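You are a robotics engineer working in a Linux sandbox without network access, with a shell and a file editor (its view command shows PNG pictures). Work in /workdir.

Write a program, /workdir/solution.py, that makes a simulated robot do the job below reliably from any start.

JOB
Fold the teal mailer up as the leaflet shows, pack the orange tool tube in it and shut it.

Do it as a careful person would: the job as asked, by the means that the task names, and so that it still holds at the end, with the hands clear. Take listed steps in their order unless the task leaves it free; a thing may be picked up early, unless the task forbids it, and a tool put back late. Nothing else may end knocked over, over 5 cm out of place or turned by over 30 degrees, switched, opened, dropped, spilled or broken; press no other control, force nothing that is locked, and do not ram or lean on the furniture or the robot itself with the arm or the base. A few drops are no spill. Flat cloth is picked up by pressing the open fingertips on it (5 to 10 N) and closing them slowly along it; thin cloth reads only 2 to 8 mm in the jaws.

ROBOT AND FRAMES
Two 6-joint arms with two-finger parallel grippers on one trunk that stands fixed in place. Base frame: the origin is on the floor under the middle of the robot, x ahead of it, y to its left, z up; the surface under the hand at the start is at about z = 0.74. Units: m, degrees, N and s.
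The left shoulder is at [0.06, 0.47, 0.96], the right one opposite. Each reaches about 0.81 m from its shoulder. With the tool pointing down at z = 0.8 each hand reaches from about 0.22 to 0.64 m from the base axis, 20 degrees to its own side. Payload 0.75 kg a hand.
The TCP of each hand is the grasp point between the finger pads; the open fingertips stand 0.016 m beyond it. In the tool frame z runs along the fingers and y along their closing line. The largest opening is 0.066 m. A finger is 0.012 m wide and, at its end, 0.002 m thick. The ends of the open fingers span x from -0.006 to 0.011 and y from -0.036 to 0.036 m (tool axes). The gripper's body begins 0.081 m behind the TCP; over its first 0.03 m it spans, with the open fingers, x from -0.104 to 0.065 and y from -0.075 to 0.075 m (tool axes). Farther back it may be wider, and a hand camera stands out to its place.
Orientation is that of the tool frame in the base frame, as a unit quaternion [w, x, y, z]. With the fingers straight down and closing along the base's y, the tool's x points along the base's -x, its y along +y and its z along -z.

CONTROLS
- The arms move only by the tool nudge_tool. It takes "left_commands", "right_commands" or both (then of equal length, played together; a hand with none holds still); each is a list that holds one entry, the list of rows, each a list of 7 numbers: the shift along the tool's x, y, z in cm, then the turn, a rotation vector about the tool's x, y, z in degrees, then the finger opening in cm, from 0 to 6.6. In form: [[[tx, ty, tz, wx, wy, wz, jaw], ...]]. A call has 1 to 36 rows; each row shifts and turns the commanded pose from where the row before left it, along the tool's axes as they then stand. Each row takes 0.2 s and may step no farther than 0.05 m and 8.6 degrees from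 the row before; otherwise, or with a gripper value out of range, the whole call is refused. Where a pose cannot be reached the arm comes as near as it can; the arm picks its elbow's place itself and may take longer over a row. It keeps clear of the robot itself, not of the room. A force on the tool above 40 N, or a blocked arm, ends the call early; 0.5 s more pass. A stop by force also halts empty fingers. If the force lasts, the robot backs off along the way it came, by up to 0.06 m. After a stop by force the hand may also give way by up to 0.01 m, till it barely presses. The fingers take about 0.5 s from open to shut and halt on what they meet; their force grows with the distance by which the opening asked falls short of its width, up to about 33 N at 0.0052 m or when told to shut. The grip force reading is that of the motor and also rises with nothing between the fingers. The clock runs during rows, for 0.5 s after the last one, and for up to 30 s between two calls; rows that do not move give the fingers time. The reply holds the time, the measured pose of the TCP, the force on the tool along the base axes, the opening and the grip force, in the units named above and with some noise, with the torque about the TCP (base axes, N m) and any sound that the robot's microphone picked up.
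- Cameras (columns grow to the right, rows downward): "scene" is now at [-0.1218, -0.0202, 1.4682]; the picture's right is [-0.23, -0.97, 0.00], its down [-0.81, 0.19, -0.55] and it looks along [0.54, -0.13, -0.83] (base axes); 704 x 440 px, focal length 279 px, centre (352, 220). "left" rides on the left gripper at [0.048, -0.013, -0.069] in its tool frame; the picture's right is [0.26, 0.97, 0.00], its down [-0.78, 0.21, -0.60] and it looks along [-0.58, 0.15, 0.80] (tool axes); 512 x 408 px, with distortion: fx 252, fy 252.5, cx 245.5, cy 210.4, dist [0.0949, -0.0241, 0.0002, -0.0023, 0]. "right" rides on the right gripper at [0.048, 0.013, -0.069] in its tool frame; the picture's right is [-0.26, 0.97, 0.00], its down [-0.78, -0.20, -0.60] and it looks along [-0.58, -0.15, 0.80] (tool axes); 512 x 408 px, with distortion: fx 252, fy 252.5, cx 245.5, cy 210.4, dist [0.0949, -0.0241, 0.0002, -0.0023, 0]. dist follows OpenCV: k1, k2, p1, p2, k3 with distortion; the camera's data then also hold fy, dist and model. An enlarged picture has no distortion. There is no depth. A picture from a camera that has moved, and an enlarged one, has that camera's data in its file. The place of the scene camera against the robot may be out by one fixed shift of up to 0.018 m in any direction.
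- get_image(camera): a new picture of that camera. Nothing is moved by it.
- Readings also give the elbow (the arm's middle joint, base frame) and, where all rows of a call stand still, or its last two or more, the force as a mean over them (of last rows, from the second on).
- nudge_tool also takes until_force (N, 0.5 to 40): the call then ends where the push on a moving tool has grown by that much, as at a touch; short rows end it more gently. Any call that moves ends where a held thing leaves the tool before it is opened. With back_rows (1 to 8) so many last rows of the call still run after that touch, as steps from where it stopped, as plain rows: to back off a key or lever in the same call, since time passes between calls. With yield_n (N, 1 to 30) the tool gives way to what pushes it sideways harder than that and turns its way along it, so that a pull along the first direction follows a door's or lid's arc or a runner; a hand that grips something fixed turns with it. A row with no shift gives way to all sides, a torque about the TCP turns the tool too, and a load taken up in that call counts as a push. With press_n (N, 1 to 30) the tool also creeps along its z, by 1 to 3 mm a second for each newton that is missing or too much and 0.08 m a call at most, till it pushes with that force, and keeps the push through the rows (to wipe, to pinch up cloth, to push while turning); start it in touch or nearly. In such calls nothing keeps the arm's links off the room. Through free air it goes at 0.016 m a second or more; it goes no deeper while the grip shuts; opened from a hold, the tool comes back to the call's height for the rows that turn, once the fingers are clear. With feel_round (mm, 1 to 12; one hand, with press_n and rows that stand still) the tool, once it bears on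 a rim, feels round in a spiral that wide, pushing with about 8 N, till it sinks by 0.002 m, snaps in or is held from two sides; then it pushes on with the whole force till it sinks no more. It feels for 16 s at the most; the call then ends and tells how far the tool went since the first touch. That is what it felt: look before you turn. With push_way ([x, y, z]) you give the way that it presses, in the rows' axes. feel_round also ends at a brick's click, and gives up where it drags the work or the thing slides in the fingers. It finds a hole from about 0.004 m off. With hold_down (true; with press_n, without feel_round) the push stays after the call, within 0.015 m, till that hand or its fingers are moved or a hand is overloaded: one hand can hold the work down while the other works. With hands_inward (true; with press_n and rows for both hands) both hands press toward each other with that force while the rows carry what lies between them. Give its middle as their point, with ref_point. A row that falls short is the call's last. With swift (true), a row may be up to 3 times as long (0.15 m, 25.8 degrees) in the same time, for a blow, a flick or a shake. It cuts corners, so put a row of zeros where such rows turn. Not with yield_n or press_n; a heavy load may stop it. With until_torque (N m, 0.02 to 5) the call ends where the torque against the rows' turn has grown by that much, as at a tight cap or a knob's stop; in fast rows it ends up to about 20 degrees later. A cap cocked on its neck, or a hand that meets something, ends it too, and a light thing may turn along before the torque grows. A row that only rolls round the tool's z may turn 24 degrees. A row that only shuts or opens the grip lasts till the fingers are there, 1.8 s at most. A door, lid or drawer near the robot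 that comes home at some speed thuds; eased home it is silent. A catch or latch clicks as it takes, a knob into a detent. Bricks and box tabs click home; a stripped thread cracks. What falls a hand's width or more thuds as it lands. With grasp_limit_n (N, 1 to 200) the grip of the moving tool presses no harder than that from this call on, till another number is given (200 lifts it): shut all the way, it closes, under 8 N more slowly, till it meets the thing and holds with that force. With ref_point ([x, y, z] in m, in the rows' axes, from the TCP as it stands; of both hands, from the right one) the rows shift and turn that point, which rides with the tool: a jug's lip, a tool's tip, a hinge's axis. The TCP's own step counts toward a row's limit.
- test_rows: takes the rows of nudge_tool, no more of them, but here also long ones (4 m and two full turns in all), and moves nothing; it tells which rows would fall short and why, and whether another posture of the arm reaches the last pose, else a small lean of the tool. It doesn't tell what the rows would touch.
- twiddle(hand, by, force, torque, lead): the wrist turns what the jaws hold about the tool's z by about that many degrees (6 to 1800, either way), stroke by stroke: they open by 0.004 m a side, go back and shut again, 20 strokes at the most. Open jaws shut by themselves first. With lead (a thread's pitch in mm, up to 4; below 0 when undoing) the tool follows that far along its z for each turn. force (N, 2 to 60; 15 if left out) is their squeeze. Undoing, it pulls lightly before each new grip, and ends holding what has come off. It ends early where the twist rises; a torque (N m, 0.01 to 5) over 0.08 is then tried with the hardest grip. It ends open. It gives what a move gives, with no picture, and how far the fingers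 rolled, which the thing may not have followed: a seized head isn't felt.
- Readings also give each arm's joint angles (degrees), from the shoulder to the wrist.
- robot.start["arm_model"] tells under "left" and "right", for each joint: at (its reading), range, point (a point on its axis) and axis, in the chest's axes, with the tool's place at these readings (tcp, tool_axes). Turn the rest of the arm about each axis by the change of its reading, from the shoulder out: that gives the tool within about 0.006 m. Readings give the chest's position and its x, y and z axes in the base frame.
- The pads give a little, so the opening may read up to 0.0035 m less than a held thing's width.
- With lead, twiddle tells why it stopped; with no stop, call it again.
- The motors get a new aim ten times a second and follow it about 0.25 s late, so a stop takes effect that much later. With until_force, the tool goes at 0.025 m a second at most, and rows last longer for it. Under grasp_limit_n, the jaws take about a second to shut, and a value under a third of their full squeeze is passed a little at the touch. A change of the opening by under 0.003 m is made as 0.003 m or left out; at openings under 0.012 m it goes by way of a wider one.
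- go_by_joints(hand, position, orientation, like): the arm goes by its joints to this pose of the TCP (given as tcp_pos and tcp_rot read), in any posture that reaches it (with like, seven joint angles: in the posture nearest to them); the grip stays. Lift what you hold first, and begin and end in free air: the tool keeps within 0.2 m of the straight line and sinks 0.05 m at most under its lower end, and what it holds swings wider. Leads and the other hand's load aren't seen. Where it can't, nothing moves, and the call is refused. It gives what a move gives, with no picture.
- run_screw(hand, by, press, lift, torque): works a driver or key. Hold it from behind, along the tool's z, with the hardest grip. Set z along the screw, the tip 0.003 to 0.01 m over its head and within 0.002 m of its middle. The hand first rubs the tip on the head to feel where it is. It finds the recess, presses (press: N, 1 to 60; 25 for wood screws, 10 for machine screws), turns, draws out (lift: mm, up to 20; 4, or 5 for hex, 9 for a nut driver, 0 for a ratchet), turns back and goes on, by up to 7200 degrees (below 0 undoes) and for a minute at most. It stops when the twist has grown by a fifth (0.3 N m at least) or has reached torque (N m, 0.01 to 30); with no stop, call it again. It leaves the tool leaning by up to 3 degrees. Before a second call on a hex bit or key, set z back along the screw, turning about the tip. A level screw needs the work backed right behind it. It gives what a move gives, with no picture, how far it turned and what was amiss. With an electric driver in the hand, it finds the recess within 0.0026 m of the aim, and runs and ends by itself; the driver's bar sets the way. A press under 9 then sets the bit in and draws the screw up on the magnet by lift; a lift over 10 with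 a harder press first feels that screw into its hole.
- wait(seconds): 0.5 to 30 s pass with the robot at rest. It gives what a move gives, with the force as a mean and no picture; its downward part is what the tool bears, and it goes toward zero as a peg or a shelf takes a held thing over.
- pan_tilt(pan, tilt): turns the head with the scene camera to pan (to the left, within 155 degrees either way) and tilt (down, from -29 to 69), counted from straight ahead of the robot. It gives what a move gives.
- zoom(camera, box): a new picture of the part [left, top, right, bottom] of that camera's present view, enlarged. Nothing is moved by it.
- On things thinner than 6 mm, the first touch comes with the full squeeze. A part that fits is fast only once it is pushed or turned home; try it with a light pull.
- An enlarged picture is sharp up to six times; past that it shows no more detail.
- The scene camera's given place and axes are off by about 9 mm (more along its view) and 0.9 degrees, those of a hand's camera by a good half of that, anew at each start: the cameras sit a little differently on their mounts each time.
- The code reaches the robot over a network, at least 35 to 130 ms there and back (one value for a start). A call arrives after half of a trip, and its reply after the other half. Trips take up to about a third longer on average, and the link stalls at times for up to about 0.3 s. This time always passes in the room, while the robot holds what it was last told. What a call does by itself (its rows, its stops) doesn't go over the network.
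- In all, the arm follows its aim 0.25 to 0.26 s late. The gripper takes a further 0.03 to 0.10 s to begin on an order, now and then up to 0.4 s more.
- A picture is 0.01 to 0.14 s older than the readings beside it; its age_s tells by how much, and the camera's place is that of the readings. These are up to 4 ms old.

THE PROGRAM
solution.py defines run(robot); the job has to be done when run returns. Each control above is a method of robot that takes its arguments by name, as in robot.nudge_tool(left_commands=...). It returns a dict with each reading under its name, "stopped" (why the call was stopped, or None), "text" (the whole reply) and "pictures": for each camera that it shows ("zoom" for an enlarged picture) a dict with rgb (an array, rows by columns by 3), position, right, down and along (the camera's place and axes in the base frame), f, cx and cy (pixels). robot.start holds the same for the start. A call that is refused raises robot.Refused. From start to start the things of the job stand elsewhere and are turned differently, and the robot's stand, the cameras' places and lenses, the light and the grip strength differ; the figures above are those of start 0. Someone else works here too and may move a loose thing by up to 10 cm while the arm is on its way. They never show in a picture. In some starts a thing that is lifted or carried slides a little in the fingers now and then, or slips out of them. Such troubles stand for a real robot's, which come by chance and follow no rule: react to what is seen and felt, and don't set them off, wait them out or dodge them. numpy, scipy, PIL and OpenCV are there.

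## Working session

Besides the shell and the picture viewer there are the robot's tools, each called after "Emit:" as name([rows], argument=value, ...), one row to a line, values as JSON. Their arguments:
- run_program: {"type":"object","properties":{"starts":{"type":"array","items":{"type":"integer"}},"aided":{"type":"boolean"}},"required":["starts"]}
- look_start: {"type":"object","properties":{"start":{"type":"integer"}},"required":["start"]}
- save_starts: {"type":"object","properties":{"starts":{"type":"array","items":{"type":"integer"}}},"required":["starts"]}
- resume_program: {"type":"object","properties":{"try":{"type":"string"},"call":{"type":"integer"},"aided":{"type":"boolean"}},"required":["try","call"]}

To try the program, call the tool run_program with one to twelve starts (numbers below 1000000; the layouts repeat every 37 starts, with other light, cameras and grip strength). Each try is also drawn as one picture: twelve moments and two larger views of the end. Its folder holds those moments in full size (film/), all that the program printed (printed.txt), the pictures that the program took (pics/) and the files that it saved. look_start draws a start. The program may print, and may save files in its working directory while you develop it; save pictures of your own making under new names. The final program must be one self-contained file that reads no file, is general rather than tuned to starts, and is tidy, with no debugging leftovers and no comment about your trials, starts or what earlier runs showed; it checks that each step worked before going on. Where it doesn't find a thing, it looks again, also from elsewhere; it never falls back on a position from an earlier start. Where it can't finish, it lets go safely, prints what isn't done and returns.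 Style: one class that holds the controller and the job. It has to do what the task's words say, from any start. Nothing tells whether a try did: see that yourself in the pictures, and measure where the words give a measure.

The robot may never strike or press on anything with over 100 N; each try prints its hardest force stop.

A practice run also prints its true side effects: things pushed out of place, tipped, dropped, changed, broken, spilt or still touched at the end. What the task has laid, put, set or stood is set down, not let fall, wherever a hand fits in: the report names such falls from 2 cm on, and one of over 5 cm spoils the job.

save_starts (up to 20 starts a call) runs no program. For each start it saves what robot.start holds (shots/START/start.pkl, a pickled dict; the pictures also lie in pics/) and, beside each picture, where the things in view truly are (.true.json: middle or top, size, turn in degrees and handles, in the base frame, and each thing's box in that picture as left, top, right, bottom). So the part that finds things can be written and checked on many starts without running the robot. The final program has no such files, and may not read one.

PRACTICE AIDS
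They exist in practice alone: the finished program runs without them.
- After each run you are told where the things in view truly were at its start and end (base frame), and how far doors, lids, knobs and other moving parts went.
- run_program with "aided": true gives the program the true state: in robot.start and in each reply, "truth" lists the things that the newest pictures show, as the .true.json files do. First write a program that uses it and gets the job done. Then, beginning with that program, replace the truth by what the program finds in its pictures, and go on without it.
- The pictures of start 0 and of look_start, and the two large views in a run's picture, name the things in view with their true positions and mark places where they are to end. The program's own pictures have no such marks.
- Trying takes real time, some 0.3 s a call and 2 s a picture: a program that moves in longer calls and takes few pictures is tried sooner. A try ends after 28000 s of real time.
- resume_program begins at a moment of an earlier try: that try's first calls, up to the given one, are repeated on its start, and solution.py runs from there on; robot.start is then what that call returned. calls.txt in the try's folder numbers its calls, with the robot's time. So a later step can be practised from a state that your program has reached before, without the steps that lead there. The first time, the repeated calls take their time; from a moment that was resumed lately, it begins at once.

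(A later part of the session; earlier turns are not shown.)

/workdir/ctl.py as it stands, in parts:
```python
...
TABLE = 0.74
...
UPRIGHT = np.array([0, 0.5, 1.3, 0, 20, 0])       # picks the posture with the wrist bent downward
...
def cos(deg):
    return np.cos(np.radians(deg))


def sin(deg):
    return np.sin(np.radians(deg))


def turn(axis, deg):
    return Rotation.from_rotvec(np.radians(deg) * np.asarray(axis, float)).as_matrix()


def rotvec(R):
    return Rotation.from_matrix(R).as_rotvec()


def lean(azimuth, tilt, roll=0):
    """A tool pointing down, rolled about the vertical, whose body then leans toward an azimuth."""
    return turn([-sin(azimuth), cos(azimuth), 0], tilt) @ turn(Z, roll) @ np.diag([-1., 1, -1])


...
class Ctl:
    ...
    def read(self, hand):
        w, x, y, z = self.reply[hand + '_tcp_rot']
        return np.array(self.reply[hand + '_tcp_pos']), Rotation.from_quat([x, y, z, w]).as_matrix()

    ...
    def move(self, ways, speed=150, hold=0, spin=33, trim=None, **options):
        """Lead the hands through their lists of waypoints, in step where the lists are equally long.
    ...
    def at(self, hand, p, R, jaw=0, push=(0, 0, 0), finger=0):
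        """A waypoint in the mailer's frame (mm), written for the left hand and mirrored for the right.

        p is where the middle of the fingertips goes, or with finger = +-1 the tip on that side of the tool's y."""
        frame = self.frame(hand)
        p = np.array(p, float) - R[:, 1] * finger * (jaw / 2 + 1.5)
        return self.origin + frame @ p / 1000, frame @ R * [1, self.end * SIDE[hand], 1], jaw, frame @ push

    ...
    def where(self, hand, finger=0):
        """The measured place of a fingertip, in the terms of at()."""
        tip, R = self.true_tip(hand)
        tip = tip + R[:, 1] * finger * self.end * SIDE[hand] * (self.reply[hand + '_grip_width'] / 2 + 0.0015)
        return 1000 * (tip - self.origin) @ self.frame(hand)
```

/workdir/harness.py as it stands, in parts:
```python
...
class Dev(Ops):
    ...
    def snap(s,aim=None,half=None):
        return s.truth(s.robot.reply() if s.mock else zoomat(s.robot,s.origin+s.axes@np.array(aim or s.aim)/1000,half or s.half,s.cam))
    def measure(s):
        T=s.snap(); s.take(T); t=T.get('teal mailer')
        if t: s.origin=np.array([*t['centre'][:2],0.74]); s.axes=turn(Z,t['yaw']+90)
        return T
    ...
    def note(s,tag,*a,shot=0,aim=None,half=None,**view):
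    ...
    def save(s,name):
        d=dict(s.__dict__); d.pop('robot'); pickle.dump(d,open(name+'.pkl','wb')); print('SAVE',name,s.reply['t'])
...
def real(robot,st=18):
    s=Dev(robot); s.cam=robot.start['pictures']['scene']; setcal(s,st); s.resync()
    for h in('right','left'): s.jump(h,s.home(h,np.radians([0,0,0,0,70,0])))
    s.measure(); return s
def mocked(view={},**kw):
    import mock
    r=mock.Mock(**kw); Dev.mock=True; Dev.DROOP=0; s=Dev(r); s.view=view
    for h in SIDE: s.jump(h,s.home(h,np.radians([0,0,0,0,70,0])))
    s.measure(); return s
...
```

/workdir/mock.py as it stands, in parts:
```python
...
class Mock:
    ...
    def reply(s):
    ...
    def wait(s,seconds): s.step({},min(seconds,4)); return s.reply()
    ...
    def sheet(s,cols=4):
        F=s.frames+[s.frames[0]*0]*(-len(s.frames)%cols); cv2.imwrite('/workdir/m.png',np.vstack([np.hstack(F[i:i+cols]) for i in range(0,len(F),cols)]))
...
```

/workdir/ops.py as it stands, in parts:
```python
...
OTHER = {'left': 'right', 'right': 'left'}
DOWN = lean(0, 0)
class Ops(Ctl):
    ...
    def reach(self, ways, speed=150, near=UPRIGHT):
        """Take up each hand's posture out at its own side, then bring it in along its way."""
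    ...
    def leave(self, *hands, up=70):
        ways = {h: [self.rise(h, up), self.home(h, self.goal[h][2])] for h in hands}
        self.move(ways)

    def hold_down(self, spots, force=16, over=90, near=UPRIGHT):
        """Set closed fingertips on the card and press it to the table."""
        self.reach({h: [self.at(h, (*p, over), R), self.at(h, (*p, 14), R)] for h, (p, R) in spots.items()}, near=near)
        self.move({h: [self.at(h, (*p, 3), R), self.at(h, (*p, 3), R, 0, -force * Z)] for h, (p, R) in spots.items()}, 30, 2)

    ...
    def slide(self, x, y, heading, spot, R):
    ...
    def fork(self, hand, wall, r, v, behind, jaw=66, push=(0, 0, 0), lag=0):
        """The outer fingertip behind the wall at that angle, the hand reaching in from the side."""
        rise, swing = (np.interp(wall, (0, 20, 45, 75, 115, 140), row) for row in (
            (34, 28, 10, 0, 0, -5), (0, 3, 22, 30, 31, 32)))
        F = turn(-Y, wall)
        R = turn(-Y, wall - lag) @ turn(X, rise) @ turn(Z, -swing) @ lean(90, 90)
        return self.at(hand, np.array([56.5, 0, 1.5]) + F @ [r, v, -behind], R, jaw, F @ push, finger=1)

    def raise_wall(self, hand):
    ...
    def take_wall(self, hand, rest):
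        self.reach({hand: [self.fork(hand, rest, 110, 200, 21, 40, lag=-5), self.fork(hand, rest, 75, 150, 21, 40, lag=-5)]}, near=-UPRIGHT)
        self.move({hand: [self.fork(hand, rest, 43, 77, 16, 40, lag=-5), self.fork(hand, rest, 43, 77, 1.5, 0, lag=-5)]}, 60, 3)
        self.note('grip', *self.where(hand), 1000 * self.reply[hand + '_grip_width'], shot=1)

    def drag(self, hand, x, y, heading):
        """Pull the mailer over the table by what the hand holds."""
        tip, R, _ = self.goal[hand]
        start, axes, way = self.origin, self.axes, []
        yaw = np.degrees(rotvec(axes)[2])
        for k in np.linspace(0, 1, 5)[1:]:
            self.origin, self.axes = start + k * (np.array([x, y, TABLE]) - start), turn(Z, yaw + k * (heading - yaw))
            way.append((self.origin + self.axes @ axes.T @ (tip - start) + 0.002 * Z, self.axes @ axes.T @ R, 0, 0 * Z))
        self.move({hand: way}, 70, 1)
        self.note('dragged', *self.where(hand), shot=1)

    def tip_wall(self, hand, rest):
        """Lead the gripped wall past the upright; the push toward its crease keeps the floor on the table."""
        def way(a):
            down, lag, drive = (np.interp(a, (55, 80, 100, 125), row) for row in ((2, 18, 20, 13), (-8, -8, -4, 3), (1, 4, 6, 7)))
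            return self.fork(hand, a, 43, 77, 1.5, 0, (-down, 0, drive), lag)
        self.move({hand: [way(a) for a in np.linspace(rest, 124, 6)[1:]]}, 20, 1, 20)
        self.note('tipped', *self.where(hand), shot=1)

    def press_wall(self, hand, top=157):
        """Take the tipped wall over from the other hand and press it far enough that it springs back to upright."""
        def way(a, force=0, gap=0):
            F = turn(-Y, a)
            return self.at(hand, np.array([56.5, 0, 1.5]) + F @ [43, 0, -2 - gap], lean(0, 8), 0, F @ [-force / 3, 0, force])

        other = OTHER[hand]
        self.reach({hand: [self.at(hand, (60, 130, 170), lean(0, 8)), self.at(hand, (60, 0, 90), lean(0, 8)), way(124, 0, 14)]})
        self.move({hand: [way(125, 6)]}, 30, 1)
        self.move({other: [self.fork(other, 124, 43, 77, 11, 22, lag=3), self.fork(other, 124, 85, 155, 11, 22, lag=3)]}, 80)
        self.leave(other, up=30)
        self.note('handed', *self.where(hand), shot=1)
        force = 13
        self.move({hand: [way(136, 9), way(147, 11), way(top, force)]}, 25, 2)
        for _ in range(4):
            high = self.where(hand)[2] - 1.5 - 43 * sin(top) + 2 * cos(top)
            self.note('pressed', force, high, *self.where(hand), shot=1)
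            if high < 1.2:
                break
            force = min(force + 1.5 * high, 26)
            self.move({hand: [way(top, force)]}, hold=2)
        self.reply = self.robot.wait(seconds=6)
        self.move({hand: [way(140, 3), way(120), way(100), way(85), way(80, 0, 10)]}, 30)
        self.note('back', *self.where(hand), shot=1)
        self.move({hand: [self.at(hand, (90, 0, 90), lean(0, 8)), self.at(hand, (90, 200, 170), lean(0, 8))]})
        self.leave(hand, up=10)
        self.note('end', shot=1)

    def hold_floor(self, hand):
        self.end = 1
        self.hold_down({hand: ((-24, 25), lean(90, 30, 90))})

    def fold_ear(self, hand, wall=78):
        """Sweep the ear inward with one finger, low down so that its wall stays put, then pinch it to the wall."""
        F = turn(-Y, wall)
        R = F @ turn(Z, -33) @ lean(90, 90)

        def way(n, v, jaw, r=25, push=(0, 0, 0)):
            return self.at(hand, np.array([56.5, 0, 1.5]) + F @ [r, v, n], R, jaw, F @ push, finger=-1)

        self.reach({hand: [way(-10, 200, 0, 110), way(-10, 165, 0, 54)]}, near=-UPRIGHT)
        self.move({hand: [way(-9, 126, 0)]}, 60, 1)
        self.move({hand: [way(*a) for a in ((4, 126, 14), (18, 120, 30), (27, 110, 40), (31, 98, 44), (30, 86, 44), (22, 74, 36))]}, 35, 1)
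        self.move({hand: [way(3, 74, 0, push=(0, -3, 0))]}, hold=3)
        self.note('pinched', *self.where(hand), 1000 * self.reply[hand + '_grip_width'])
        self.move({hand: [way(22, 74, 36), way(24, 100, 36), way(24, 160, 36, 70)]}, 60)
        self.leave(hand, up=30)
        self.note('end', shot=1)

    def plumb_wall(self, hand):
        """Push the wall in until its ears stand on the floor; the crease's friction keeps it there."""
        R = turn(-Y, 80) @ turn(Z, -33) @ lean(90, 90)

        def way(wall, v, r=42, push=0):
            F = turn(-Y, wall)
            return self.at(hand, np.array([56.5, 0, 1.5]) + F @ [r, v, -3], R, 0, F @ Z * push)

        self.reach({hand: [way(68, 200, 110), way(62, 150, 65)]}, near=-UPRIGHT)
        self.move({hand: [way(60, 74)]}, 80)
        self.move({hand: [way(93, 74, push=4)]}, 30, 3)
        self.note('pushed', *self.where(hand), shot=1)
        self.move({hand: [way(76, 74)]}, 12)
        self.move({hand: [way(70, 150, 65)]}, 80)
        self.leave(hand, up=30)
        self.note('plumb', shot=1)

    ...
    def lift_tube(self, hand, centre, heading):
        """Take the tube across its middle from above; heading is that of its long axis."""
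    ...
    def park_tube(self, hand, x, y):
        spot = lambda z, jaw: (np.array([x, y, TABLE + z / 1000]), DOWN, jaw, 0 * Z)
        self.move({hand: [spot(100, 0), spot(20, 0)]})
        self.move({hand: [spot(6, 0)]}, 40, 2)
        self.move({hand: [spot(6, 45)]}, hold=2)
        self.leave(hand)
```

View /workdir/m.png

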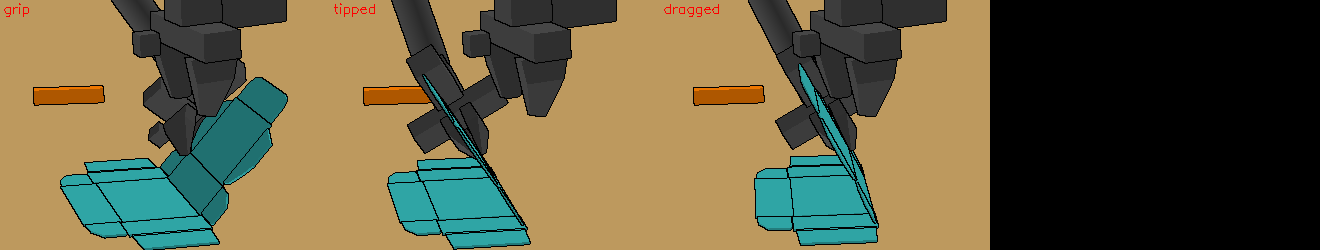

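```bash
cd /workdir && python3 - <<'E'
t=open('ops.py').read()
t=t.replace("F @ [43, 0, -2 - gap], lean(0, 8), 0,","F @ [43, 5, -2 - gap], R, 0,").replace("        other = OTHER[hand]\n        self.reach({hand: [self.at(hand, (60, 130, 170), lean(0, 8)), self.at(hand, (60, 0, 90), lean(0, 8)), way","        other, R = OTHER[hand], lean(65, 20)\n        self.reach({hand: [self.at(hand, (55, 170, 150), R), self.at(hand, (55, 5, 80), R), way")
t=t.replace("self.at(hand, (90, 0, 90), lean(0, 8)), self.at(hand, (90, 200, 170), lean(0, 8))","self.at(hand, (85, 60, 70), R), self.at(hand, (85, 190, 130), R)")
open('ops.py','w').write(t)
E
cat > m1.py <<'E'
from harness import *
import sys
s=mocked(dict(az=262,el=15,half=0.24,at=(0.40,0.0,0.85)),x=0.36,y=0,yaw=0,tube=(.3,.6,0),ang={'back wall':47}); s.robot.m.geom('leaflet').pos[0]=0.595
try:
    s.take_wall('left',47); s.tip_wall('left',47); s.press_wall('right')
except Trouble as e: print(e)
F=s.robot.frames
s=mocked(dict(az=262,el=15,half=0.24,at=(0.36,0.0,0.85)),x=0.38,y=0,yaw=0,tube=(.3,.6,0),ang={'back wall':90,'front wall':47}); s.robot.m.geom('leaflet').pos[0]=0.595; s.end=-1; s.robot.frames=F
try:
    s.take_wall('left',47); s.tip_wall('left',47); s.press_wall('right')
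except Trouble as e: print(e)
s.robot.sheet(4)
E
python3 m1.py
```

```text
grip 84.7 75.4 33.9 2.8 | bw=50 llw=1 | M[ 10 -13   0] 6 t0 rerr[ 3 -1 -3] T[-1  1  5] [back|L f1 21] [back|L f-1 32] [L f1|L wing 2] [L back ear|L f1 8] [L f1|lid 6]
tipped 31.3 75.4 35.6 | bw=122 l=1 | M[-1 -6  0] 2 t0 lerr[-1 -2 -2] rerr[ 3 -1 -3] T[ 3 -6 15] [back|L f1 32] [back|L f-1 32] [L f1|lid 6] [L f1|L wing 1] [L back ear|L f1 3] [L f-1|lid 3] [L back ear|L f-1 3]
handed 25.5 1.7 41.8 | bw=91 l=27 | M[-38   0   0] -1 t0 rerr[-8  3  4] T[1 0 2] [back|L f1 35] [back|L f-1 23] [L back ear|L f-1 6] [back|R f1 8] [L f-1|L wing 1] [lid|R cam 1] [back|R f-1 1] NEAR [R cam|lid -0]
pressed 13.0 -18.9 9.6 13.1 1.3 | bw=93 l=42 | M[-53  -2   0] -2 t0 lerr[ 3  0 -1] rerr[ -8  -8 -19] T[0 0 4] [lid|R cam 3] [back|R f-1 3] [R f1|table 6] NEAR [R cam|lid -0]
back 75.1 6.4 37.2 | bw=68 l=22 | M[-96   9   0] -9 t0 lerr[ 5  0 -4] rerr[-1 -1 -5] T[0 0 0] [R f1|table 7] [lid|R cam 2] NEAR [R cam|lid -0]
end  | bw=68 l=22 | M[-96   9   0] -9 t0 lerr[ 5  0 -4] T[0 0 0] 
grip 82.1 77.0 34.1 2.6 | bw=90 fw=50 | M[-7 -9  0] -6 t0 lerr[4 0 1] rerr[ 3 -1 -3] T[0 0 3] [deck|L rail 161] [front|L f1 31] [front|L f-1 19] [L f-1|L front ear 11] NEAR [L rail|deck -0]
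tipped 30.1 79.6 35.3 | bw=90 fw=120 low=1 | M[9 3 0] 2 t0 lerr[ 2  3 -2] rerr[ 3 -1 -3] T[ 4  1 16] [front|L f1 33] [front|L f-1 33] [L f-1|L front ear 4] NEAR [L rail|L back ear 7] [L d405|L wing 1]
handed 27.4 12.6 23.8 | bw=90 fw=69 | M[51 26  6] 3 t6 rerr[  6  -8 -14] T[0 0 0] [front|L f1 28] [front|L f-1 33] [L d405|L wing 2] [front|R f-1 10] [front|R f1 2] [L f-1|L front ear 1] NEAR [L rail|L back ear 2] [L d405|L wing -0]
pressed 13.0 -19.2 23.0 18.5 1.0 | bw=90 fw=68 | M[62 26  0] 6 t0 lerr[0 0 6] rerr[ -5 -13 -19] T[0 0 1] [R f-1|table 16]
back 75.5 4.2 44.5 | bw=90 fw=67 | M[62 26  0] 6 t0 lerr[-1  1  9] rerr[0 1 3] T[0 0 0] [R f-1|table 17]
end  | bw=90 fw=67 | M[62 26  0] 6 t0 lerr[-1  1  9] T[0 0 0] 
```

View /workdir/m.png

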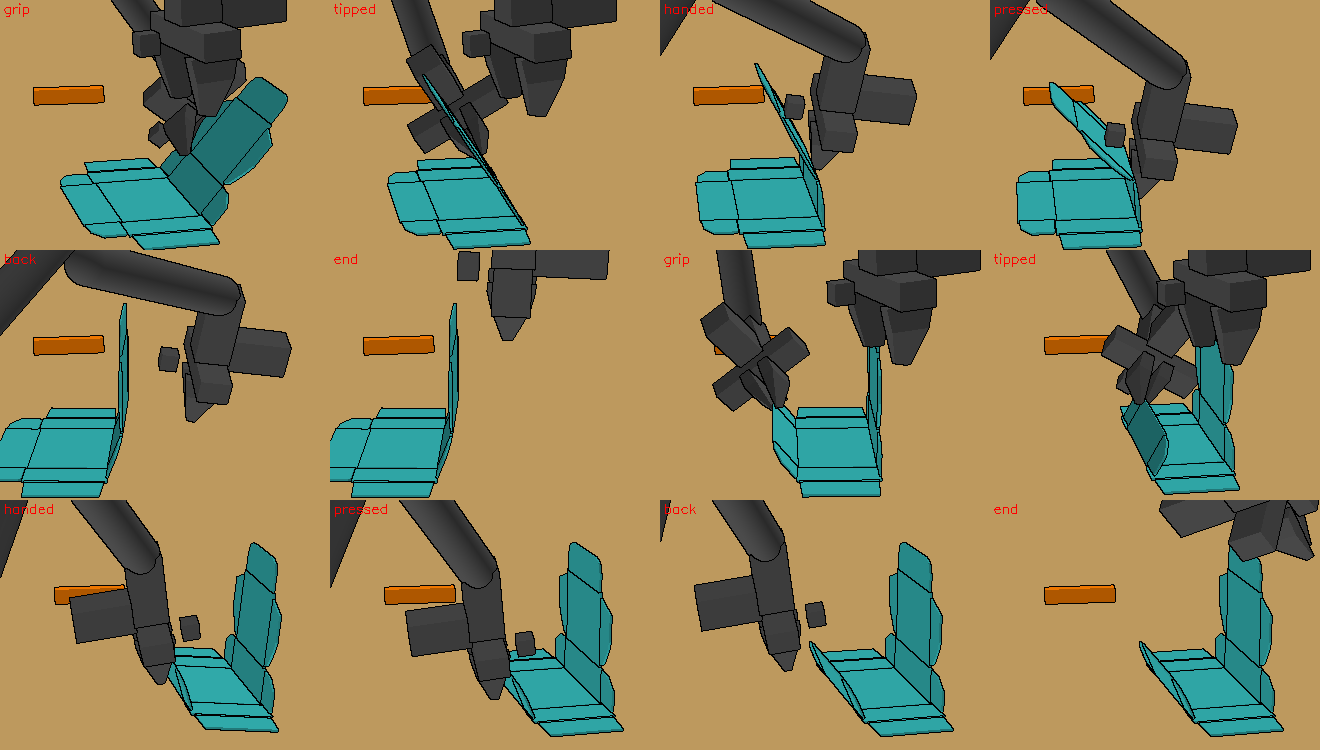

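```bash
cd /workdir && python3 - <<'E'
t=open('ops.py').read()
a=t.index("    def drag"); b=t.index("    def hold_floor")
t=t[:a]+'''    def drag(self, hand, x, y, heading, lift=0.002):
        """Pull the mailer over the table by what the hand holds or presses on."""
        tip, R, _ = self.goal[hand]
        start, axes, way = self.origin, self.axes, []
        yaw = np.degrees(rotvec(axes)[2])
        for k in np.linspace(0, 1, 5)[1:]:
            self.origin, self.axes = start + k * (np.array([x, y, TABLE]) - start), turn(Z, yaw + k * (heading - yaw))
            way.append((self.origin + self.axes @ axes.T @ (tip - start) + lift * Z, self.axes @ axes.T @ R, 0, self.push[hand]))
        self.move({hand: way}, 70, 1)
        self.note('dragged', *self.where(hand), shot=1)

    def tip_wall(self, hand, rest):
        """Lead the gripped wall past the upright; the push toward its crease keeps the floor on the table."""
        def way(a):
            down, lag, drive = (np.interp(a, (55, 80, 100, 140), row) for row in ((2, 18, 20, 10), (-8, -8, -4, 8), (1, 4, 6, 10)))
            return self.fork(hand, a, 43, 77, 1.5, 0, (-down, 0, drive), lag)
        self.move({hand: [way(a) for a in np.linspace(rest, 135, 7)[1:]]}, 20, 1, 20)
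        self.note('tipped', *self.where(hand), shot=1)

    def press_wall(self, hand, top=157):
        """Take the tipped wall over from the other hand and press it far enough that it springs back to upright."""
        def way(a, force=0, gap=0):
            return self.at(hand, np.array([56.5, 0, 1.5]) + turn(-Y, a) @ [43, 5, -2 - gap], R, 0, -force * Z)

        other, R, force = OTHER[hand], lean(65, 20), 15
        self.reach({hand: [self.at(hand, (50, 170, 150), R), self.at(hand, (45, 5, 80), R), way(133, 0, 14)]})
        self.move({hand: [way(134), way(137, force)]}, 30, 1)
        self.move({other: [self.fork(other, 135, 43, 77, 8, 16, lag=7), self.fork(other, 135, 85, 155, 8, 16, lag=7)]}, 80)
        self.leave(other, up=30)
        self.note('handed', *self.where(hand), shot=1)
        self.move({hand: [way(147, force), way(top, force)]}, 25, 2)
        for _ in range(4):
            high = self.where(hand)[2] - 1.5 - 43 * sin(top) + 2 * cos(top)
            self.note('pressed', force, high, *self.where(hand), shot=1)
            if high < 1.2:
                break
            force = min(force + 1.5 * high, 26)
            self.move({hand: [way(top, force)]}, hold=2)
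        self.reply = self.robot.wait(seconds=6)
        self.move({hand: [way(140, 6), way(120, 2), way(100), way(85), way(80, 0, 10)]}, 30)
        self.note('back', *self.where(hand), shot=1)
        self.move({hand: [self.at(hand, (85, 60, 70), R), self.at(hand, (85, 190, 130), R)]})
        self.leave(hand, up=10)
        self.note('end', shot=1)

'''+t[b:]
open('ops.py','w').write(t)
E
sed -i 's/x=0.38,/x=0.42,/' m1.py; python3 m1.py
```

```text
grip 84.7 75.4 33.9 2.8 | bw=50 llw=1 | M[ 10 -13   0] 6 t0 rerr[ 3 -1 -3] T[-1  1  5] [back|L f1 21] [back|L f-1 32] [L f1|L wing 2] [L back ear|L f1 8] [L f1|lid 6]
tipped 26.4 75.7 32.2 | bw=130 lbe=-1 llw=-1 l=1 | M[-3 -5  0] 1 t0 rerr[ 3 -1 -3] T[ 3 -5 19] [back|L f1 34] [back|L f-1 31] [L f1|lid 6] [L f1|L wing 1] [L back ear|L f1 3] [L back ear|L f-1 8] [L f-1|L wing 3]
handed 31.9 7.8 35.4 | bw=127 l=1 | M[-6 -5  0] 0 t0 rerr[ 6 -3  3] T[ 4  2 10] [back|L f1 33] [back|L f-1 18] [L back ear|L f-1 9] [L f-1|L wing 2] [back|R f1 10] NEAR [L rail|L inner 6]
pressed 15.0 6.3 25.8 7.3 26.5 | bw=142 lbe=-8 l=1 rbe=-8 | M[-6 -5  0] 0 t0 lerr[ 2  0 -1] rerr[ 8 -2  6] T[ 3 -3 23] [back|R f1 19] [floor|L back ear 38] [floor|R back ear 38] [L back ear|L outer 6] [R back ear|R outer 6]
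pressed 24.5 4.2 26.4 7.1 24.4 | bw=144 lbe=-11 l=1 rbe=-11 | M[-6 -5  0] 0 t0 lerr[ 3  0 -2] rerr[ 9 -2  4] T[ 5  0 30] [floor|L back ear 71] [floor|R back ear 71] [back|R f1 24] [L back ear|L outer 3] [R back ear|R outer 3] [back|R f-1 3]
pressed 26.0 3.4 27.4 7.2 23.6 | bw=144 lbe=-11 l=1 rbe=-11 | M[-6 -5  0] 0 t0 lerr[ 4  0 -2] rerr[10 -2  3] T[ 6  1 30] [floor|L back ear 74] [floor|R back ear 74] [back|R f1 24] [back|R f-1 3] [L back ear|L outer 1] [R back ear|R outer 1]
pressed 26.0 2.8 28.3 7.3 23.0 | bw=144 lbe=-11 l=1 rbe=-11 | M[-6 -5  0] 0 t0 lerr[ 4  0 -3] rerr[11 -2  3] T[ 7  2 29] [floor|L back ear 70] [floor|R back ear 70] [back|R f1 24] [back|R f-1 3] [L back ear|L outer 2] [R back ear|R outer 2]
back 75.1 6.4 37.2 | bw=79 l=3 | M[-68   2   0] -6 t0 lerr[ 5  0 -4] rerr[-1 -1 -5] T[0 0 0] [floor|L back ear 65] [floor|R back ear 65] [back|R f1 24] [back|R f-1 3] [L back ear|L outer 3] [R back ear|R outer 3] [lid|R cam 2] NEAR [R cam|lid -0] [R cam|tuck flap 3]
end  | bw=79 l=3 | M[-68   2   0] -6 t0 lerr[ 5  0 -4] T[0 0 0] 
grip 82.0 77.0 34.0 2.5 | bw=90 fw=50 | M[-6 -9  0] -6 t0 lerr[4 0 1] rerr[ 3 -1 -3] T[0 0 4] [front|L f1 31] [front|L f-1 19] [L f-1|L front ear 11]
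tipped 25.0 80.3 31.1 | bw=83 fw=130 lfe=-1 llw=-3 low=1 l=-5 | M[9 4 0] 2 t0 lerr[ 1  3 -1] rerr[ 3 -1 -3] T[ 0  4 19] [front|L f1 32] [front|L f-1 32] [L f-1|L front ear 4] [L d405|L wing 1] NEAR [L d405|L wing -0] [L rail|L back ear 0]
handed 33.6 3.4 22.8 | bw=90 fw=134 | M[9 3 0] 1 t0 rerr[-7  2 -9] T[-4 -2 17] [front|L f1 21] [front|L f-1 35] [L front ear|L outer 1] [L d405|L wing 1] [L back ear|L rail 8] [front|R f-1 15] [L f1|L front ear 5] [front|R f1 3] [R front ear|R outer 1] [floor|L front ear 2] [floor|R front ear 2] NEAR [L rail|L back ear -0] [L rail|L inner 3] [L d405|L wing -0] [L rail|table 8]
pressed 15.0 -1.2 29.3 0.7 18.9 | bw=90 fw=142 lfe=-7 rfe=-7 | M[12  5  0] 1 t0 lerr[0 1 4] rerr[-12   4  -1] T[-10  -8  25] [floor|L front ear 30] [floor|R front ear 30] [front|R f1 5] [front|R f-1 21] [L front ear|L outer 5] [R front ear|R outer 5]
back 75.4 4.2 44.8 | bw=90 fw=78 | M[67  8  0] 6 t0 lerr[-1  1  8] rerr[0 1 3] T[0 0 0] [floor|L front ear 18] [floor|R front ear 18] [front|R f1 5] [front|R f-1 20] [L front ear|L outer 3] [R front ear|R outer 3]
end  | bw=90 fw=78 | M[67  8  0] 6 t0 lerr[-1  1  8] T[0 0 0] 
```

```bash
cd /workdir && cat > solution.py <<'E'
import sys; sys.path.insert(0,'/workdir')
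from harness import *
def run(robot):
    s=real(robot); s.quiet=True
    t=s.snap((200,150,0),40)['orange tool tube']
    s.lift_tube('left',t['centre'],t['yaw']); s.park_tube('left',0.48,0.31)
    s.slide(0.29,0,0,(0,115),DOWN); s.measure()
    s.raise_wall('left'); s.measure(); s.save('a'); s.quiet=False; s.half=45; s.aim=(20,0,30)
    s.take_wall('left',47); s.drag('left',0.36,0,0); s.tip_wall('left',47); s.save('b'); s.press_wall('right'); s.save('c')
E
```

```text
(no output)
```

Emit:
run_program(starts=[18], aided=true)

```text
start 18: the program ran to its end; ended at 156 s after 79 calls; force stops 0; side effects: none; picture: runs/039_start18/film.png
truly, at the start (base frame, m): teal mailer middle [0.322, -0.048, 0.741], turned -89.0 degrees; orange tool tube middle [0.538, 0.152, 0.753], turned -7.0 degrees; teal mailer inside top [0.326, -0.048, 0.743], turned -89.0 degrees; teal mailer right back ear middle [0.406, -0.161, 0.741], turned to 0.0 degrees (shut 90.0, open 0.0); teal mailer right wall top middle [0.325, -0.198, 0.741], turned to 0.0 degrees (shut 90.0, open 0.0); teal mailer right outer wall middle [0.325, -0.168, 0.741], turned to -0.0 degrees (shut 90.0, open 0.0); teal mailer right inner wall middle [0.326, -0.228, 0.741], turned to 0.0 degrees (shut 90.0, open 0.0); teal mailer left wall top middle [0.319, 0.101, 0.741], turned to 0.0 degrees (shut 90.0, open 0.0); teal mailer left inner wall middle [0.319, 0.131, 0.741], turned to 0.0 degrees (shut 90.0, open 0.0); teal mailer left outer wall middle [0.32, 0.072, 0.741], turned to -0.0 degrees (shut 90.0, open 0.0); teal mailer right lid wing middle [0.49, -0.146, 0.741], turned to 0.0 degrees (shut 90.0, open 0.0); teal mailer right front ear middle [0.243, -0.165, 0.741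], turned to -0.0 degrees (shut 90.0, open 0.0); teal mailer left back ear middle [0.402, 0.068, 0.741], turned to 0.0 degrees (shut 90.0, open 0.0); teal mailer back wall middle [0.406, -0.047, 0.741], turned to -0.0 degrees (shut 90.0, open 0.0); teal mailer left front ear middle [0.238, 0.065, 0.741], turned to -0.0 degrees (shut 90.0, open 0.0); teal mailer lid middle [0.487, -0.045, 0.741], turned to -0.0 degrees (shut 90.0, open 0.0)
truly, at the end (base frame, m): teal mailer middle [0.345, -0.004, 0.741], turned -93.0 degrees; orange tool tube middle [0.478, 0.31, 0.753], turned 0.0 degrees; teal mailer inside top [0.349, -0.004, 0.743], turned -93.0 degrees; teal mailer right lid wing middle [0.389, -0.107, 0.85], turned to 0.0 degrees (shut 90.0, open 0.0); red hose plug middle [0.385, -0.419, 0.747], turned 0.0 degrees; blue hose plug middle [0.43, -0.444, 0.747], turned 0.0 degrees; teal mailer right inner wall middle [0.337, -0.183, 0.742], turned to 0.0 degrees (shut 90.0, open 0.0); yellow hose plug middle [0.475, -0.439, 0.747], turned 0.0 degrees; teal mailer right wall top middle [0.338, -0.154, 0.742], turned to 0.3 degrees (shut 90.0, open 0.0); teal mailer right back ear middle [0.408, -0.117, 0.768], turned to -33.0 degrees (shut 90.0, open 0.0); teal mailer right outer wall middle [0.34, -0.124, 0.742], turned to 0.0 degrees (shut 90.0, open 0.0); teal mailer tuck flap middle [0.388, -0.006, 0.927], turned to 0.0 degrees (shut 90.0, open 0.0); green hose plug middle [0.34, -0.549, 0.747], turned 0.0 degrees; teal mailer right front ear middle [0.258, -0.115, 0.742], turned to 0.7 degrees (shut 90.0, open 0.0); teal mailer lid middle [0.394, -0.006, 0.849], turned to 0.1 degrees (shut 90.0, open 0.0); teal mailer back wall middle [0.399, -0.006,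 0.768], turned to 94.1 degrees (shut 90.0, open 0.0)
truly, parts that move: teal mailer right back ear turns from 90 (shut) to 0 (open) degrees: 0 at the start, -68.9 to 0.2 on the way, -33 at the end; teal mailer right wall top turns from 90 (shut) to 0 (open) degrees: 0 at the start, 0 to 0.3 on the way, 0.3 at the end; teal mailer right outer wall turns from 90 (shut) to 0 (open) degrees: -0 at the start, -0 to 0.9 on the way, 0 at the end; teal mailer right inner wall turns from 90 (shut) to 0 (open) degrees: 0 at the start, 0 to 0 on the way, 0 at the end; teal mailer left wall top turns from 90 (shut) to 0 (open) degrees: 0 at the start, 0 to 1.3 on the way, 1.2 at the end; teal mailer left inner wall turns from 90 (shut) to 0 (open) degrees: 0 at the start, 0 to 0 on the way, -0 at the end; teal mailer left outer wall turns from 90 (shut) to 0 (open) degrees: -0 at the start, -0 to 0.1 on the way, 0 at the end; teal mailer right lid wing turns from 90 (shut) to 0 (open) degrees: 0 at the start, 0 to 0 on the way, 0 at the end
SAVE a 106.4
grip 84.2 75.5 36.2 3.2 | bw=48 lbe=15 llw=4 l=1 row=1 | M[-4 -7  1] 2 t0 lerr[-2 -1  3] rerr[ 1 -1  5]
dragged 82.7 74.8 38.4 | bw=49 lbe=15 llw=4 l=1 row=1 | M[-3 -9  2] 3 t1 lerr[-3 -2  4] rerr[ 1 -1  6]
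tipped 20.7 75.5 34.6 | bw=132 llw=-2 lwt=1 l=-1 | M[-8 -4  0] -3 t0 lerr[-5 -2  3] rerr[ 1 -1  6]
SAVE b 121.7
handed 27.0 9.8 27.7 | bw=136 lbe=-2 llw=-1 lwt=1 rbe=-2 rfe=1 | M[-8 -4  0] -3 t0 rerr[ 1 -5 -5]
pressed 15.0 4.5 25.9 10.0 24.6 | bw=141 lbe=-8 llw=-1 lwt=1 rbe=-8 rfe=1 | M[-8 -4  0] -3 t0 rerr[ 8 -5  4]
pressed 21.7 2.6 24.6 9.8 22.7 | bw=145 lbe=-18 llw=-1 lwt=1 rbe=-17 rfe=1 | M[-8 -4  0] -3 t0 rerr[ 7 -5  3]
pressed 25.6 1.4 23.8 10.1 21.6 | bw=147 lbe=-23 llw=-1 lwt=1 rbe=-23 rfe=1 | M[-8 -4  0] -3 t0 rerr[ 6 -5  1]
pressed 26.0 0.1 23.1 9.8 20.3 | bw=149 lbe=-29 llw=-1 lwt=1 rbe=-29 rfe=1 | M[-8 -4  0] -3 t0 rerr[ 5 -5  0]
back 76.8 4.5 42.3 | bw=94 lbe=-33 llw=-1 lwt=1 rbe=-33 | M[-15  -4   0] -3 t0
end  | bw=94 rbe=-33 rfe=1 | M[-15  -4   0] -3 t0
SAVE c 156.2
```

```bash
cd /workdir; python3 - <<'E'
t=open('ops.py').read()
t=t.replace("""        self.reach({hand: [way(-10, 200, 0, 110), way(-10, 165, 0, 54)]}, near=-UPRIGHT)
        self.move({hand: [way(-9, 126, 0)]}, 60, 1)
        self.move({hand: [way(*a) for a in ((4, 126, 14), (18, 120, 30), (27, 110, 40), (31, 98, 44), (30, 86, 44), (22, 74, 36))]}, 35, 1)
""","""        self.reach({hand: [way(-32, 200, 0, 110), way(-32, 160, 0, 54)]}, near=-UPRIGHT)
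        self.move({hand: [way(-32, 120, 0)]}, 60, 1)
        self.note('behind', *self.where(hand, -1), shot=1)
        for a in ((-14, 126, 0), (4, 126, 14), (18, 120, 30), (27, 110, 40), (31, 98, 44), (30, 86, 44), (22, 74, 36)):
            self.move({hand: [way(*a)]}, 35, 1)
            self.note('sw', shot=1)
""").replace("def fold_ear(self, hand, wall=78)","def fold_ear(self, hand, wall=89)")
open('ops.py','w').write(t)
E
cat > m1.py <<'E'
from harness import *
import sys
s=mocked(dict(az=262,el=15,half=0.24,at=(0.40,0.0,0.85)),x=0.345,y=0,yaw=0,tube=(.3,.6,0),ang={'back wall':92,'front wall':92,'back ear':-19,'front ear':-19}); s.robot.m.geom('leaflet').pos[0]=0.595
try:
    s.slide(0.385,0,0,(0,125),lean(90,20,90)); s.measure(); print(s.origin)
    s.hold_floor('right'); s.fold_ear('left'); s.end=-1; s.fold_ear('left')
except Trouble as e: print(e)
E
python3 m1.py
```

```text
slid -7.5 123.8 4.6 -7.4 123.8 4.6 | bw=92 fw=92 lbe=-19 lfe=-19 lwt=1 rbe=-19 rfe=-19 rwt=1 | M[-8  0  0] 0 t0 lerr[-7 -1  2] rerr[-7  1  2] T[-20   0  46] [L f1|L outer 14] [L f-1|L outer 13] [R f1|R outer 14] [R f-1|R outer 15]
slid -2.7 123.1 4.6 -2.7 123.0 4.6 | bw=92 fw=92 lbe=-19 lfe=-19 lwt=1 rbe=-19 rfe=-19 rwt=1 | M[-4  0  0] 0 t0 lerr[-3 -2  2] lF[-18  12  28] rerr[-3  2  2] rF[-18 -12  28] T[-25   0  50] [L f1|L outer 13] [L f-1|L outer 13] [R f1|R outer 12] [R f-1|R outer 13]
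[ 0.383 -0.     0.74 ]
behind 89.8 120.1 23.0 | bw=92 fw=92 lbe=-19 lfe=-19 rbe=-19 rfe=-19 row=1 | M[ 2 21  0] 2 t0 lerr[ 0  0 -3] rerr[1 4 3] T[-3 -4 26] [L f1|L outer 6] [L f-1|L outer 6] [R f1|R outer 6] [R f-1|R outer 6] [front|R f-1 1] NEAR [R rail|tuck flap 0] [R rail|lid 2] [R rail|R wing 2]
sw  | bw=93 fw=92 lbe=-6 lfe=-19 l=-1 rbe=-19 rfe=-19 row=1 | M[ 2 21  0] 2 t0 lerr[2 0 3] rerr[2 4 3] T[-2 -2 26] [L back ear|L f-1 1] NEAR [R rail|R wing -0] [R rail|lid 0]
sw  | bw=95 fw=92 lbe=13 lfe=-19 l=-3 rbe=-19 rfe=-19 row=1 | M[ 2 21  0] 2 t0 lerr[3 0 3] rerr[2 4 3] T[-1 -3 25] [L back ear|L f-1 1] NEAR [R rail|lid 0] [R rail|R wing -0]
sw  | bw=95 fw=92 lbe=25 lfe=-19 l=-5 rbe=-19 rfe=-19 row=1 | M[ 2 21  0] 2 t0 lerr[9 6 4] rerr[2 5 3] T[ 2  0 24] [lid|R rail 1] [L back ear|L f-1 5] [L back ear|L outer 4] NEAR [R rail|lid -0] [R rail|R wing 0]
sw  | bw=95 fw=92 lbe=27 lfe=-19 l=-4 rbe=-19 rfe=-19 | M[ 1 21  0] 3 t0 lerr[17 16  4] rerr[1 5 3] T[ 1  7 26] [lid|R rail 1] [L back ear|L outer 6] [L back ear|L f-1 9] NEAR [R rail|lid -0] [R rail|R wing 0]
sw  | bw=95 fw=92 lbe=28 lfe=-19 l=-4 rbe=-19 rfe=-19 | M[ 1 21  0] 3 t0 lerr[24 22  1] rerr[1 5 3] T[ 2 12 32] [lid|R rail 1] [L back ear|L outer 8] [L back ear|L f-1 7] NEAR [R rail|lid -0] [R rail|R wing 0]
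sw  | bw=95 fw=92 lbe=28 lfe=-19 l=-5 rbe=-19 rfe=-19 | M[ 2 19  0] 2 t0 lerr[28 29  0] rerr[2 3 3] T[ 1 14 34] [back|L f-1 18] [lid|R rail 1] [L back ear|L outer 8] [L back ear|L f-1 11] NEAR [R rail|lid -0] [R rail|R wing 0]
sw  | bw=95 fw=92 lbe=28 lfe=-19 l=-6 rbe=-19 rfe=-19 | M[ 2 18  0] 2 t0 lerr[27 29 -2] rerr[2 3 3] T[ 1 12 34] [back|L f-1 16] [lid|R rail 4] [L back ear|L outer 7] [L back ear|L f-1 7] NEAR [R rail|lid -0] [R rail|R wing 0] [L d405|L wing 7]
pinched 71.9 91.3 22.1 -2.7 | bw=95 fw=92 lbe=20 lfe=-19 l=-7 rbe=-19 rfe=-19 rlw=-1 row=1 | M[ 5 16  0] -0 t0 lerr[16 17 -4] rerr[4 2 3] T[-1  8 31] [back|L f-1 9] [lid|R rail 1] [L f-1|L wing 8] [L back ear|L outer 6] [L back ear|L f-1 1] [L d405|L wing 6] NEAR [L d405|L wing -0] [R rail|lid -0] [R rail|R wing -0]
end  | bw=92 fw=88 lbe=14 lfe=-19 rbe=-19 rfe=-19 row=1 | M[-11  24   0] 9 t0 rerr[-3  7  3] T[-4 -2 26] [back|L f-1 11] [lid|R rail 5] [L f-1|L wing 9] [R wing|R rail 2] [L back ear|L outer 4] [front|R f-1 1] NEAR [L d405|L wing 1] [R rail|lid -0] [R rail|R wing -0]
behind 87.6 121.2 25.2 | bw=92 fw=87 lbe=14 lfe=-21 low=1 rbe=-19 rfe=-19 row=1 | M[-10  25   0] 9 t0 lerr[ 3  1 -1] rerr[-2  8  3] T[-2  1 26] [front|R f-1 1] [L f1|L front ear 2] NEAR [R rail|R wing 3] [R rail|lid 3]
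sw  | bw=92 fw=89 lbe=14 lfe=-19 rbe=-19 rfe=-19 row=1 | M[-10  25   0] 9 t0 rerr[-2  8  3] T[-3 -1 24]  NEAR [R rail|lid 3] [R rail|R wing 3]
sw  | bw=92 fw=89 lbe=14 lfe=-19 rbe=-19 rfe=-19 row=1 | M[-10  25   0] 9 t0 rerr[-2  8  3] T[-3  0 24]  NEAR [R rail|lid 3] [R rail|R wing 3]
sw  | bw=92 fw=89 lbe=14 lfe=-19 rbe=-19 rfe=-19 row=1 | M[-10  25   0] 9 t0 rerr[-2  8  3] T[-2  0 24]  NEAR [R rail|lid 3] [R rail|R wing 3]
sw  | bw=92 fw=89 lbe=14 lfe=-19 rbe=-19 rfe=-19 row=1 | M[-10  25   0] 9 t0 rerr[-2  8  3] T[-2  0 24]  NEAR [R rail|lid 3] [R rail|R wing 3]
sw  | bw=92 fw=89 lbe=14 lfe=-20 rbe=-19 rfe=-19 row=1 | M[-10  25   0] 9 t0 rerr[-2  8  3] T[-2  0 24]  NEAR [R rail|lid 3] [R rail|R wing 3] [L rail|L wing 2]
sw  | bw=93 fw=89 lbe=14 lfe=-19 llw=-6 low=1 rbe=-19 rfe=-19 | M[-9 24  0] 9 t0 lerr[ 7  6 -2] rerr[-1  7  3] T[-3  8 27] [L wing|L rail 6] [front|L f-1 1] NEAR [L rail|L wing -0] [R rail|R wing 2] [R rail|lid 1]
sw  | bw=90 fw=81 lbe=14 lfe=-19 llw=15 low=1 l=1 rbe=-19 rfe=-19 | M[-5 22  0] 7 t0 lerr[11 10 -3] rerr[1 6 3] T[-2  9 28] [lid|R rail 1] [L wing|L rail 10] [front|L f-1 2] NEAR [L rail|L wing -0] [R rail|lid -0] [R rail|R wing 0]
pinched 53.4 77.4 22.5 -2.6 | bw=90 fw=87 lbe=14 lfe=-19 llw=37 l=-1 rbe=-19 rfe=-19 row=1 | M[-4 21  0] 6 t0 lerr[ 2  3 -4] rerr[2 5 3] T[-1  4 25] [front|L f-1 2] [L wing|L rail 7] NEAR [L rail|L wing -0] [R rail|lid 5] [R rail|R wing 6]
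end  | bw=92 fw=92 lbe=14 lfe=-19 llw=17 rbe=-19 rfe=-19 row=1 | M[-5 22  0] 7 t0 rerr[2 6 3] T[-1  0 23] [front|L f-1 4] [L wing|L rail 4] NEAR [L rail|L wing -0] [R rail|lid 1] [R rail|R wing 1]
```

```bash
cd /workdir && python3 - <<'E'
t=open('ops.py').read()
a=t.index("    def hold_floor"); b=t.index("    def plumb_wall")
t=t[:a]+'''    def hold_floor(self, hand):
        self.end = 1
        self.hold_down({hand: ((-7, 22), lean(116, 33, 86))})

    def fold_ear(self, hand, ease=True):
        """Sweep the ear inward with one finger, low down so that its wall stays put, then pinch it to the wall."""
        def way(n, v, jaw, r=17, wall=84, push=(0, 0, 0), finger=-1):
            F = turn(-Y, wall)
            R = turn(-Y, 84) @ turn(Z, -41) @ lean(90, 90)
            return self.at(hand, np.array([56.5, 0, 1.5]) + F @ [r, v, n], R, jaw, F @ push, finger)

        self.reach({hand: [way(20, 200, 0, 130), way(20, 140, 0, 90)]}, near=-UPRIGHT)
        if ease:
            self.move({hand: [way(18, 74, 0, 40)]}, 80)
            self.move({hand: [way(2, 74, 0, 40, 72, (0, 0, -3))]}, 40, 2)
            self.note('eased', shot=1)
            self.move({hand: [way(12, 74, 0, 40), way(12, 150, 0, 90)]}, 80)
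        self.move({hand: [way(0, 180, 0, 80), way(-34, 170, 0, 55), way(-34, 128, 0)]}, 100, 1)
        self.note('behind', *self.where(hand, -1), shot=1)
        for a in ((-16, 134, 0), (4, 134, 14), (19, 129, 30), (30, 117, 42), (33, 101, 46, 20), (30, 86, 44, 23), (22, 74, 36, 25)):
            self.move({hand: [way(*a)]}, 35, 1)
            self.note('sw', shot=1)
        self.move({hand: [way(3, 74, 0, 25, 91, (0, -3, 0))]}, hold=3)
        self.note('pinched', *self.where(hand), 1000 * self.reply[hand + '_grip_width'], shot=1)
        self.move({hand: [way(22, 74, 36, 25, 91), way(26, 100, 36, 25, 91), way(24, 160, 36, 80)]}, 60)
        self.leave(hand, up=30)
        self.note('end', shot=1)

'''+t[b:]
open('ops.py','w').write(t)
E
cat > m1.py <<'E'
from harness import *
import sys
s=mocked(dict(az=262,el=15,half=0.24,at=(0.40,0.0,0.85)),x=0.385,y=0,yaw=0,tube=(.3,.6,0),ang={'back wall':86,'front wall':86,'back ear':-19,'front ear':-19}); s.robot.m.geom('leaflet').pos[0]=0.595
r=s.robot
for n in('back wall','front wall'): r.d.qpos[r.qa[r.N.index(n)]]=np.radians(91)
try:
    s.hold_floor('right'); s.measure(); s.fold_ear('left'); s.end=-1; s.fold_ear('left')
except Trouble as e: print(e)
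E
python3 m1.py | sed 's/rbe=-19 rfe=-19//'
```

```text
eased  | bw=74 fw=90 lbe=-18 lfe=-19 llw=-9 l=-6  | M[ 5 -3  0] -3 t0 lerr[ 4  7 -4] rerr[6 2 3] T[-3  2 29] [front|R rail 6] [L f1|L wing 17] [L back ear|L f1 1] [back|L f1 5] NEAR [R rail|front -0] [R rail|R front ear 3]
behind 95.1 129.7 12.9 | bw=85 fw=90 lbe=-20 lfe=-19  row=1 | M[ 5 -3  0] -3 t0 lerr[ 2  2 -2] rerr[5 3 3] T[ 1  0 25] [front|R rail 5] [L f1|L wing 1] [L back ear|L f-1 1] NEAR [R rail|front -0] [R rail|R front ear 3] [L rail|L wing 5]
sw  | bw=89 fw=90 lbe=-3 lfe=-19  row=1 | M[ 5 -3  0] -3 t0 lerr[2 1 2] rerr[5 3 3] T[ 1 -1 23] [front|R rail 4] [L back ear|L f-1 2] NEAR [R rail|front -0] [R rail|R front ear 3] [R rail|lid 3] [R rail|R wing 3]
sw  | bw=87 fw=90 lbe=20 lfe=-19  row=1 | M[ 5 -3  0] -3 t0 lerr[2 1 2] rerr[5 3 3] T[ 1 -1 23] [front|R rail 3] [L back ear|L f-1 1] NEAR [R rail|front -0] [R rail|R front ear 4] [R rail|lid 4] [R rail|R wing 4]
sw  | bw=86 fw=90 lbe=37 lfe=-19  row=1 | M[ 5 -3  0] -3 t0 lerr[2 1 2] rerr[5 4 3] T[ 1 -1 23] [front|R rail 3] [L back ear|L f-1 1] NEAR [R rail|front -0] [R rail|R front ear 4] [R rail|lid 7] [R rail|R wing 7]
sw  | bw=84 fw=90 lbe=56 lfe=-19  | M[ 5 -3  0] -3 t0 lerr[2 2 4] rerr[5 4 3] T[ 0  1 23] [front|R rail 3] [L back ear|L f-1 2] NEAR [R rail|front -0] [R rail|R front ear 4]
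sw  | bw=89 fw=90 lbe=75 lfe=-19 low=1  row=1 | M[ 5 -3  0] -3 t0 lerr[ 0  2 -4] rerr[5 4 3] T[-1  1 25] [front|R rail 3] [L back ear|L f-1 3] NEAR [R rail|front -0] [R rail|R front ear 4] [R rail|lid 5] [R rail|R wing 5]
sw  | bw=85 fw=90 lbe=95 lfe=-19 low=1  row=1 | M[ 5 -3  0] -3 t0 lerr[-2  2 -5] rerr[5 4 3] T[-2  2 25] [front|R rail 3] [L back ear|L f-1 3] NEAR [R rail|front -0] [R rail|lid 7] [R rail|R wing 7] [R rail|R front ear 4] [L d405|L wing 3]
sw  | bw=80 fw=90 lbe=108 lfe=-19 llw=5 low=1  | M[ 6 -4  0] -4 t0 lerr[ 1  6 -5] rerr[5 3 3] T[-2  6 28] [front|R rail 3] [L back ear|L f-1 3] [L d405|L wing 5] NEAR [L d405|L wing -0] [R rail|front -0] [R rail|R front ear 4]
pinched 62.7 84.1 20.7 3.9 | bw=83 fw=88 lbe=167 lfe=-19 llw=-4 l=-4  | M[ 2 -2  0] -2 t0 lerr[ 8 10 -6] rerr[2 5 3] T[ 4  4 18] [front|R rail 2] [back|L f1 18] [L d405|L wing 2] [L back ear|L f-1 26] [L back ear|L f1 5] NEAR [L d405|L wing -0] [R rail|front -0] [R rail|R front ear 4]
end  | bw=86 fw=88 lbe=79 lfe=-19  row=1 | M[ 3 -2  0] -2 t0 rerr[3 5 3] T[ 0 -1 23] [front|R rail 3] [L d405|L wing 3] [L back ear|L f-1 6] NEAR [L d405|L wing -0] [R rail|front -0] [R rail|R front ear 5]
eased  | bw=86 fw=74 lbe=79 lfe=-19  | M[-2  1  0] 1 t0 lerr[4 1 3] rerr[-1  8  3] T[ 2 -1 23] [front|R rail 7] [front|L f-1 7] NEAR [R rail|front -0] [R rail|R front ear 6]
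behind 93.7 128.4 13.7 | bw=86 fw=76 lbe=79 lfe=-17 low=1  row=1 | M[-2  1  0] 1 t0 rerr[-1  7  3] T[-2  1 25] [front|R rail 7] [L f1|L front ear 4] NEAR [R rail|front -0]
sw  | bw=86 fw=77 lbe=79 lfe=2 low=1  row=1 | M[-2  0  0] 1 t0 rerr[0 7 3] T[-2  1 25] [front|R rail 7] [L f1|L front ear 1] NEAR [R rail|front -0]
sw  | bw=86 fw=77 lbe=79 lfe=22 low=1  row=1 | M[-2  0  0] 1 t0 rerr[0 7 3] T[-2  1 25] [front|R rail 7] [L f1|L front ear 1] NEAR [R rail|front -0]
sw  | bw=86 fw=78 lbe=79 lfe=38 low=1  row=1 | M[-2  0  0] 1 t0 lerr[ 0  1 -2] rerr[0 7 3] T[-2  1 25] [front|R rail 8] [L f1|L front ear 1] NEAR [R rail|front -0] [R rail|R front ear 8]
sw  | bw=86 fw=78 lbe=79 lfe=58 low=1  | M[-2  0  0] 1 t0 lerr[ 1  2 -2] rerr[0 7 3] T[-1  2 25] [front|R rail 8] [L f1|L front ear 2] NEAR [R rail|front -0] [R rail|R front ear 8]
sw  | bw=86 fw=79 lbe=79 lfe=77 low=1  | M[-2  0  0] 1 t0 lerr[ 2  3 -4] rerr[0 7 3] T[ 0  3 25] [front|R rail 8] [L f1|L front ear 2] NEAR [R rail|front -0] [R rail|R front ear 8]
sw  | bw=86 fw=79 lbe=79 lfe=96 low=1  | M[-2  0  0] 2 t0 lerr[ 4  4 -5] rerr[0 7 3] T[ 0  2 25] [front|R rail 7] [L f1|L front ear 3] NEAR [R rail|front -0] [R rail|R front ear 8]
sw  | bw=86 fw=78 lbe=79 lfe=116 low=1  | M[-2  0  0] 2 t0 lerr[ 5  6 -6] rerr[0 6 3] T[ 0  3 25] [front|R rail 7] [L f1|L front ear 4] NEAR [R rail|front -0]
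pinched 59.0 76.9 18.9 2.6 | bw=86 fw=82 lbe=79 lfe=179 low=1  | M[ 0 -2  0] 0 t0 lerr[-4  3 -7] rerr[2 5 3] T[-5  7 28] [front|L f-1 32] [front|R rail 10] [L f1|L front ear 22] [front|L f1 7] [L f-1|L front ear 3] NEAR [R rail|front -0] [R rail|R front ear 7]
end  | bw=86 fw=84 lbe=79 lfe=89  row=1 | M[ 0 -2  0] 0 t0 rerr[2 5 3] T[-1  0 24] [front|R rail 9] [L f1|L front ear 4] NEAR [R rail|front -0] [R rail|R front ear 7]
```

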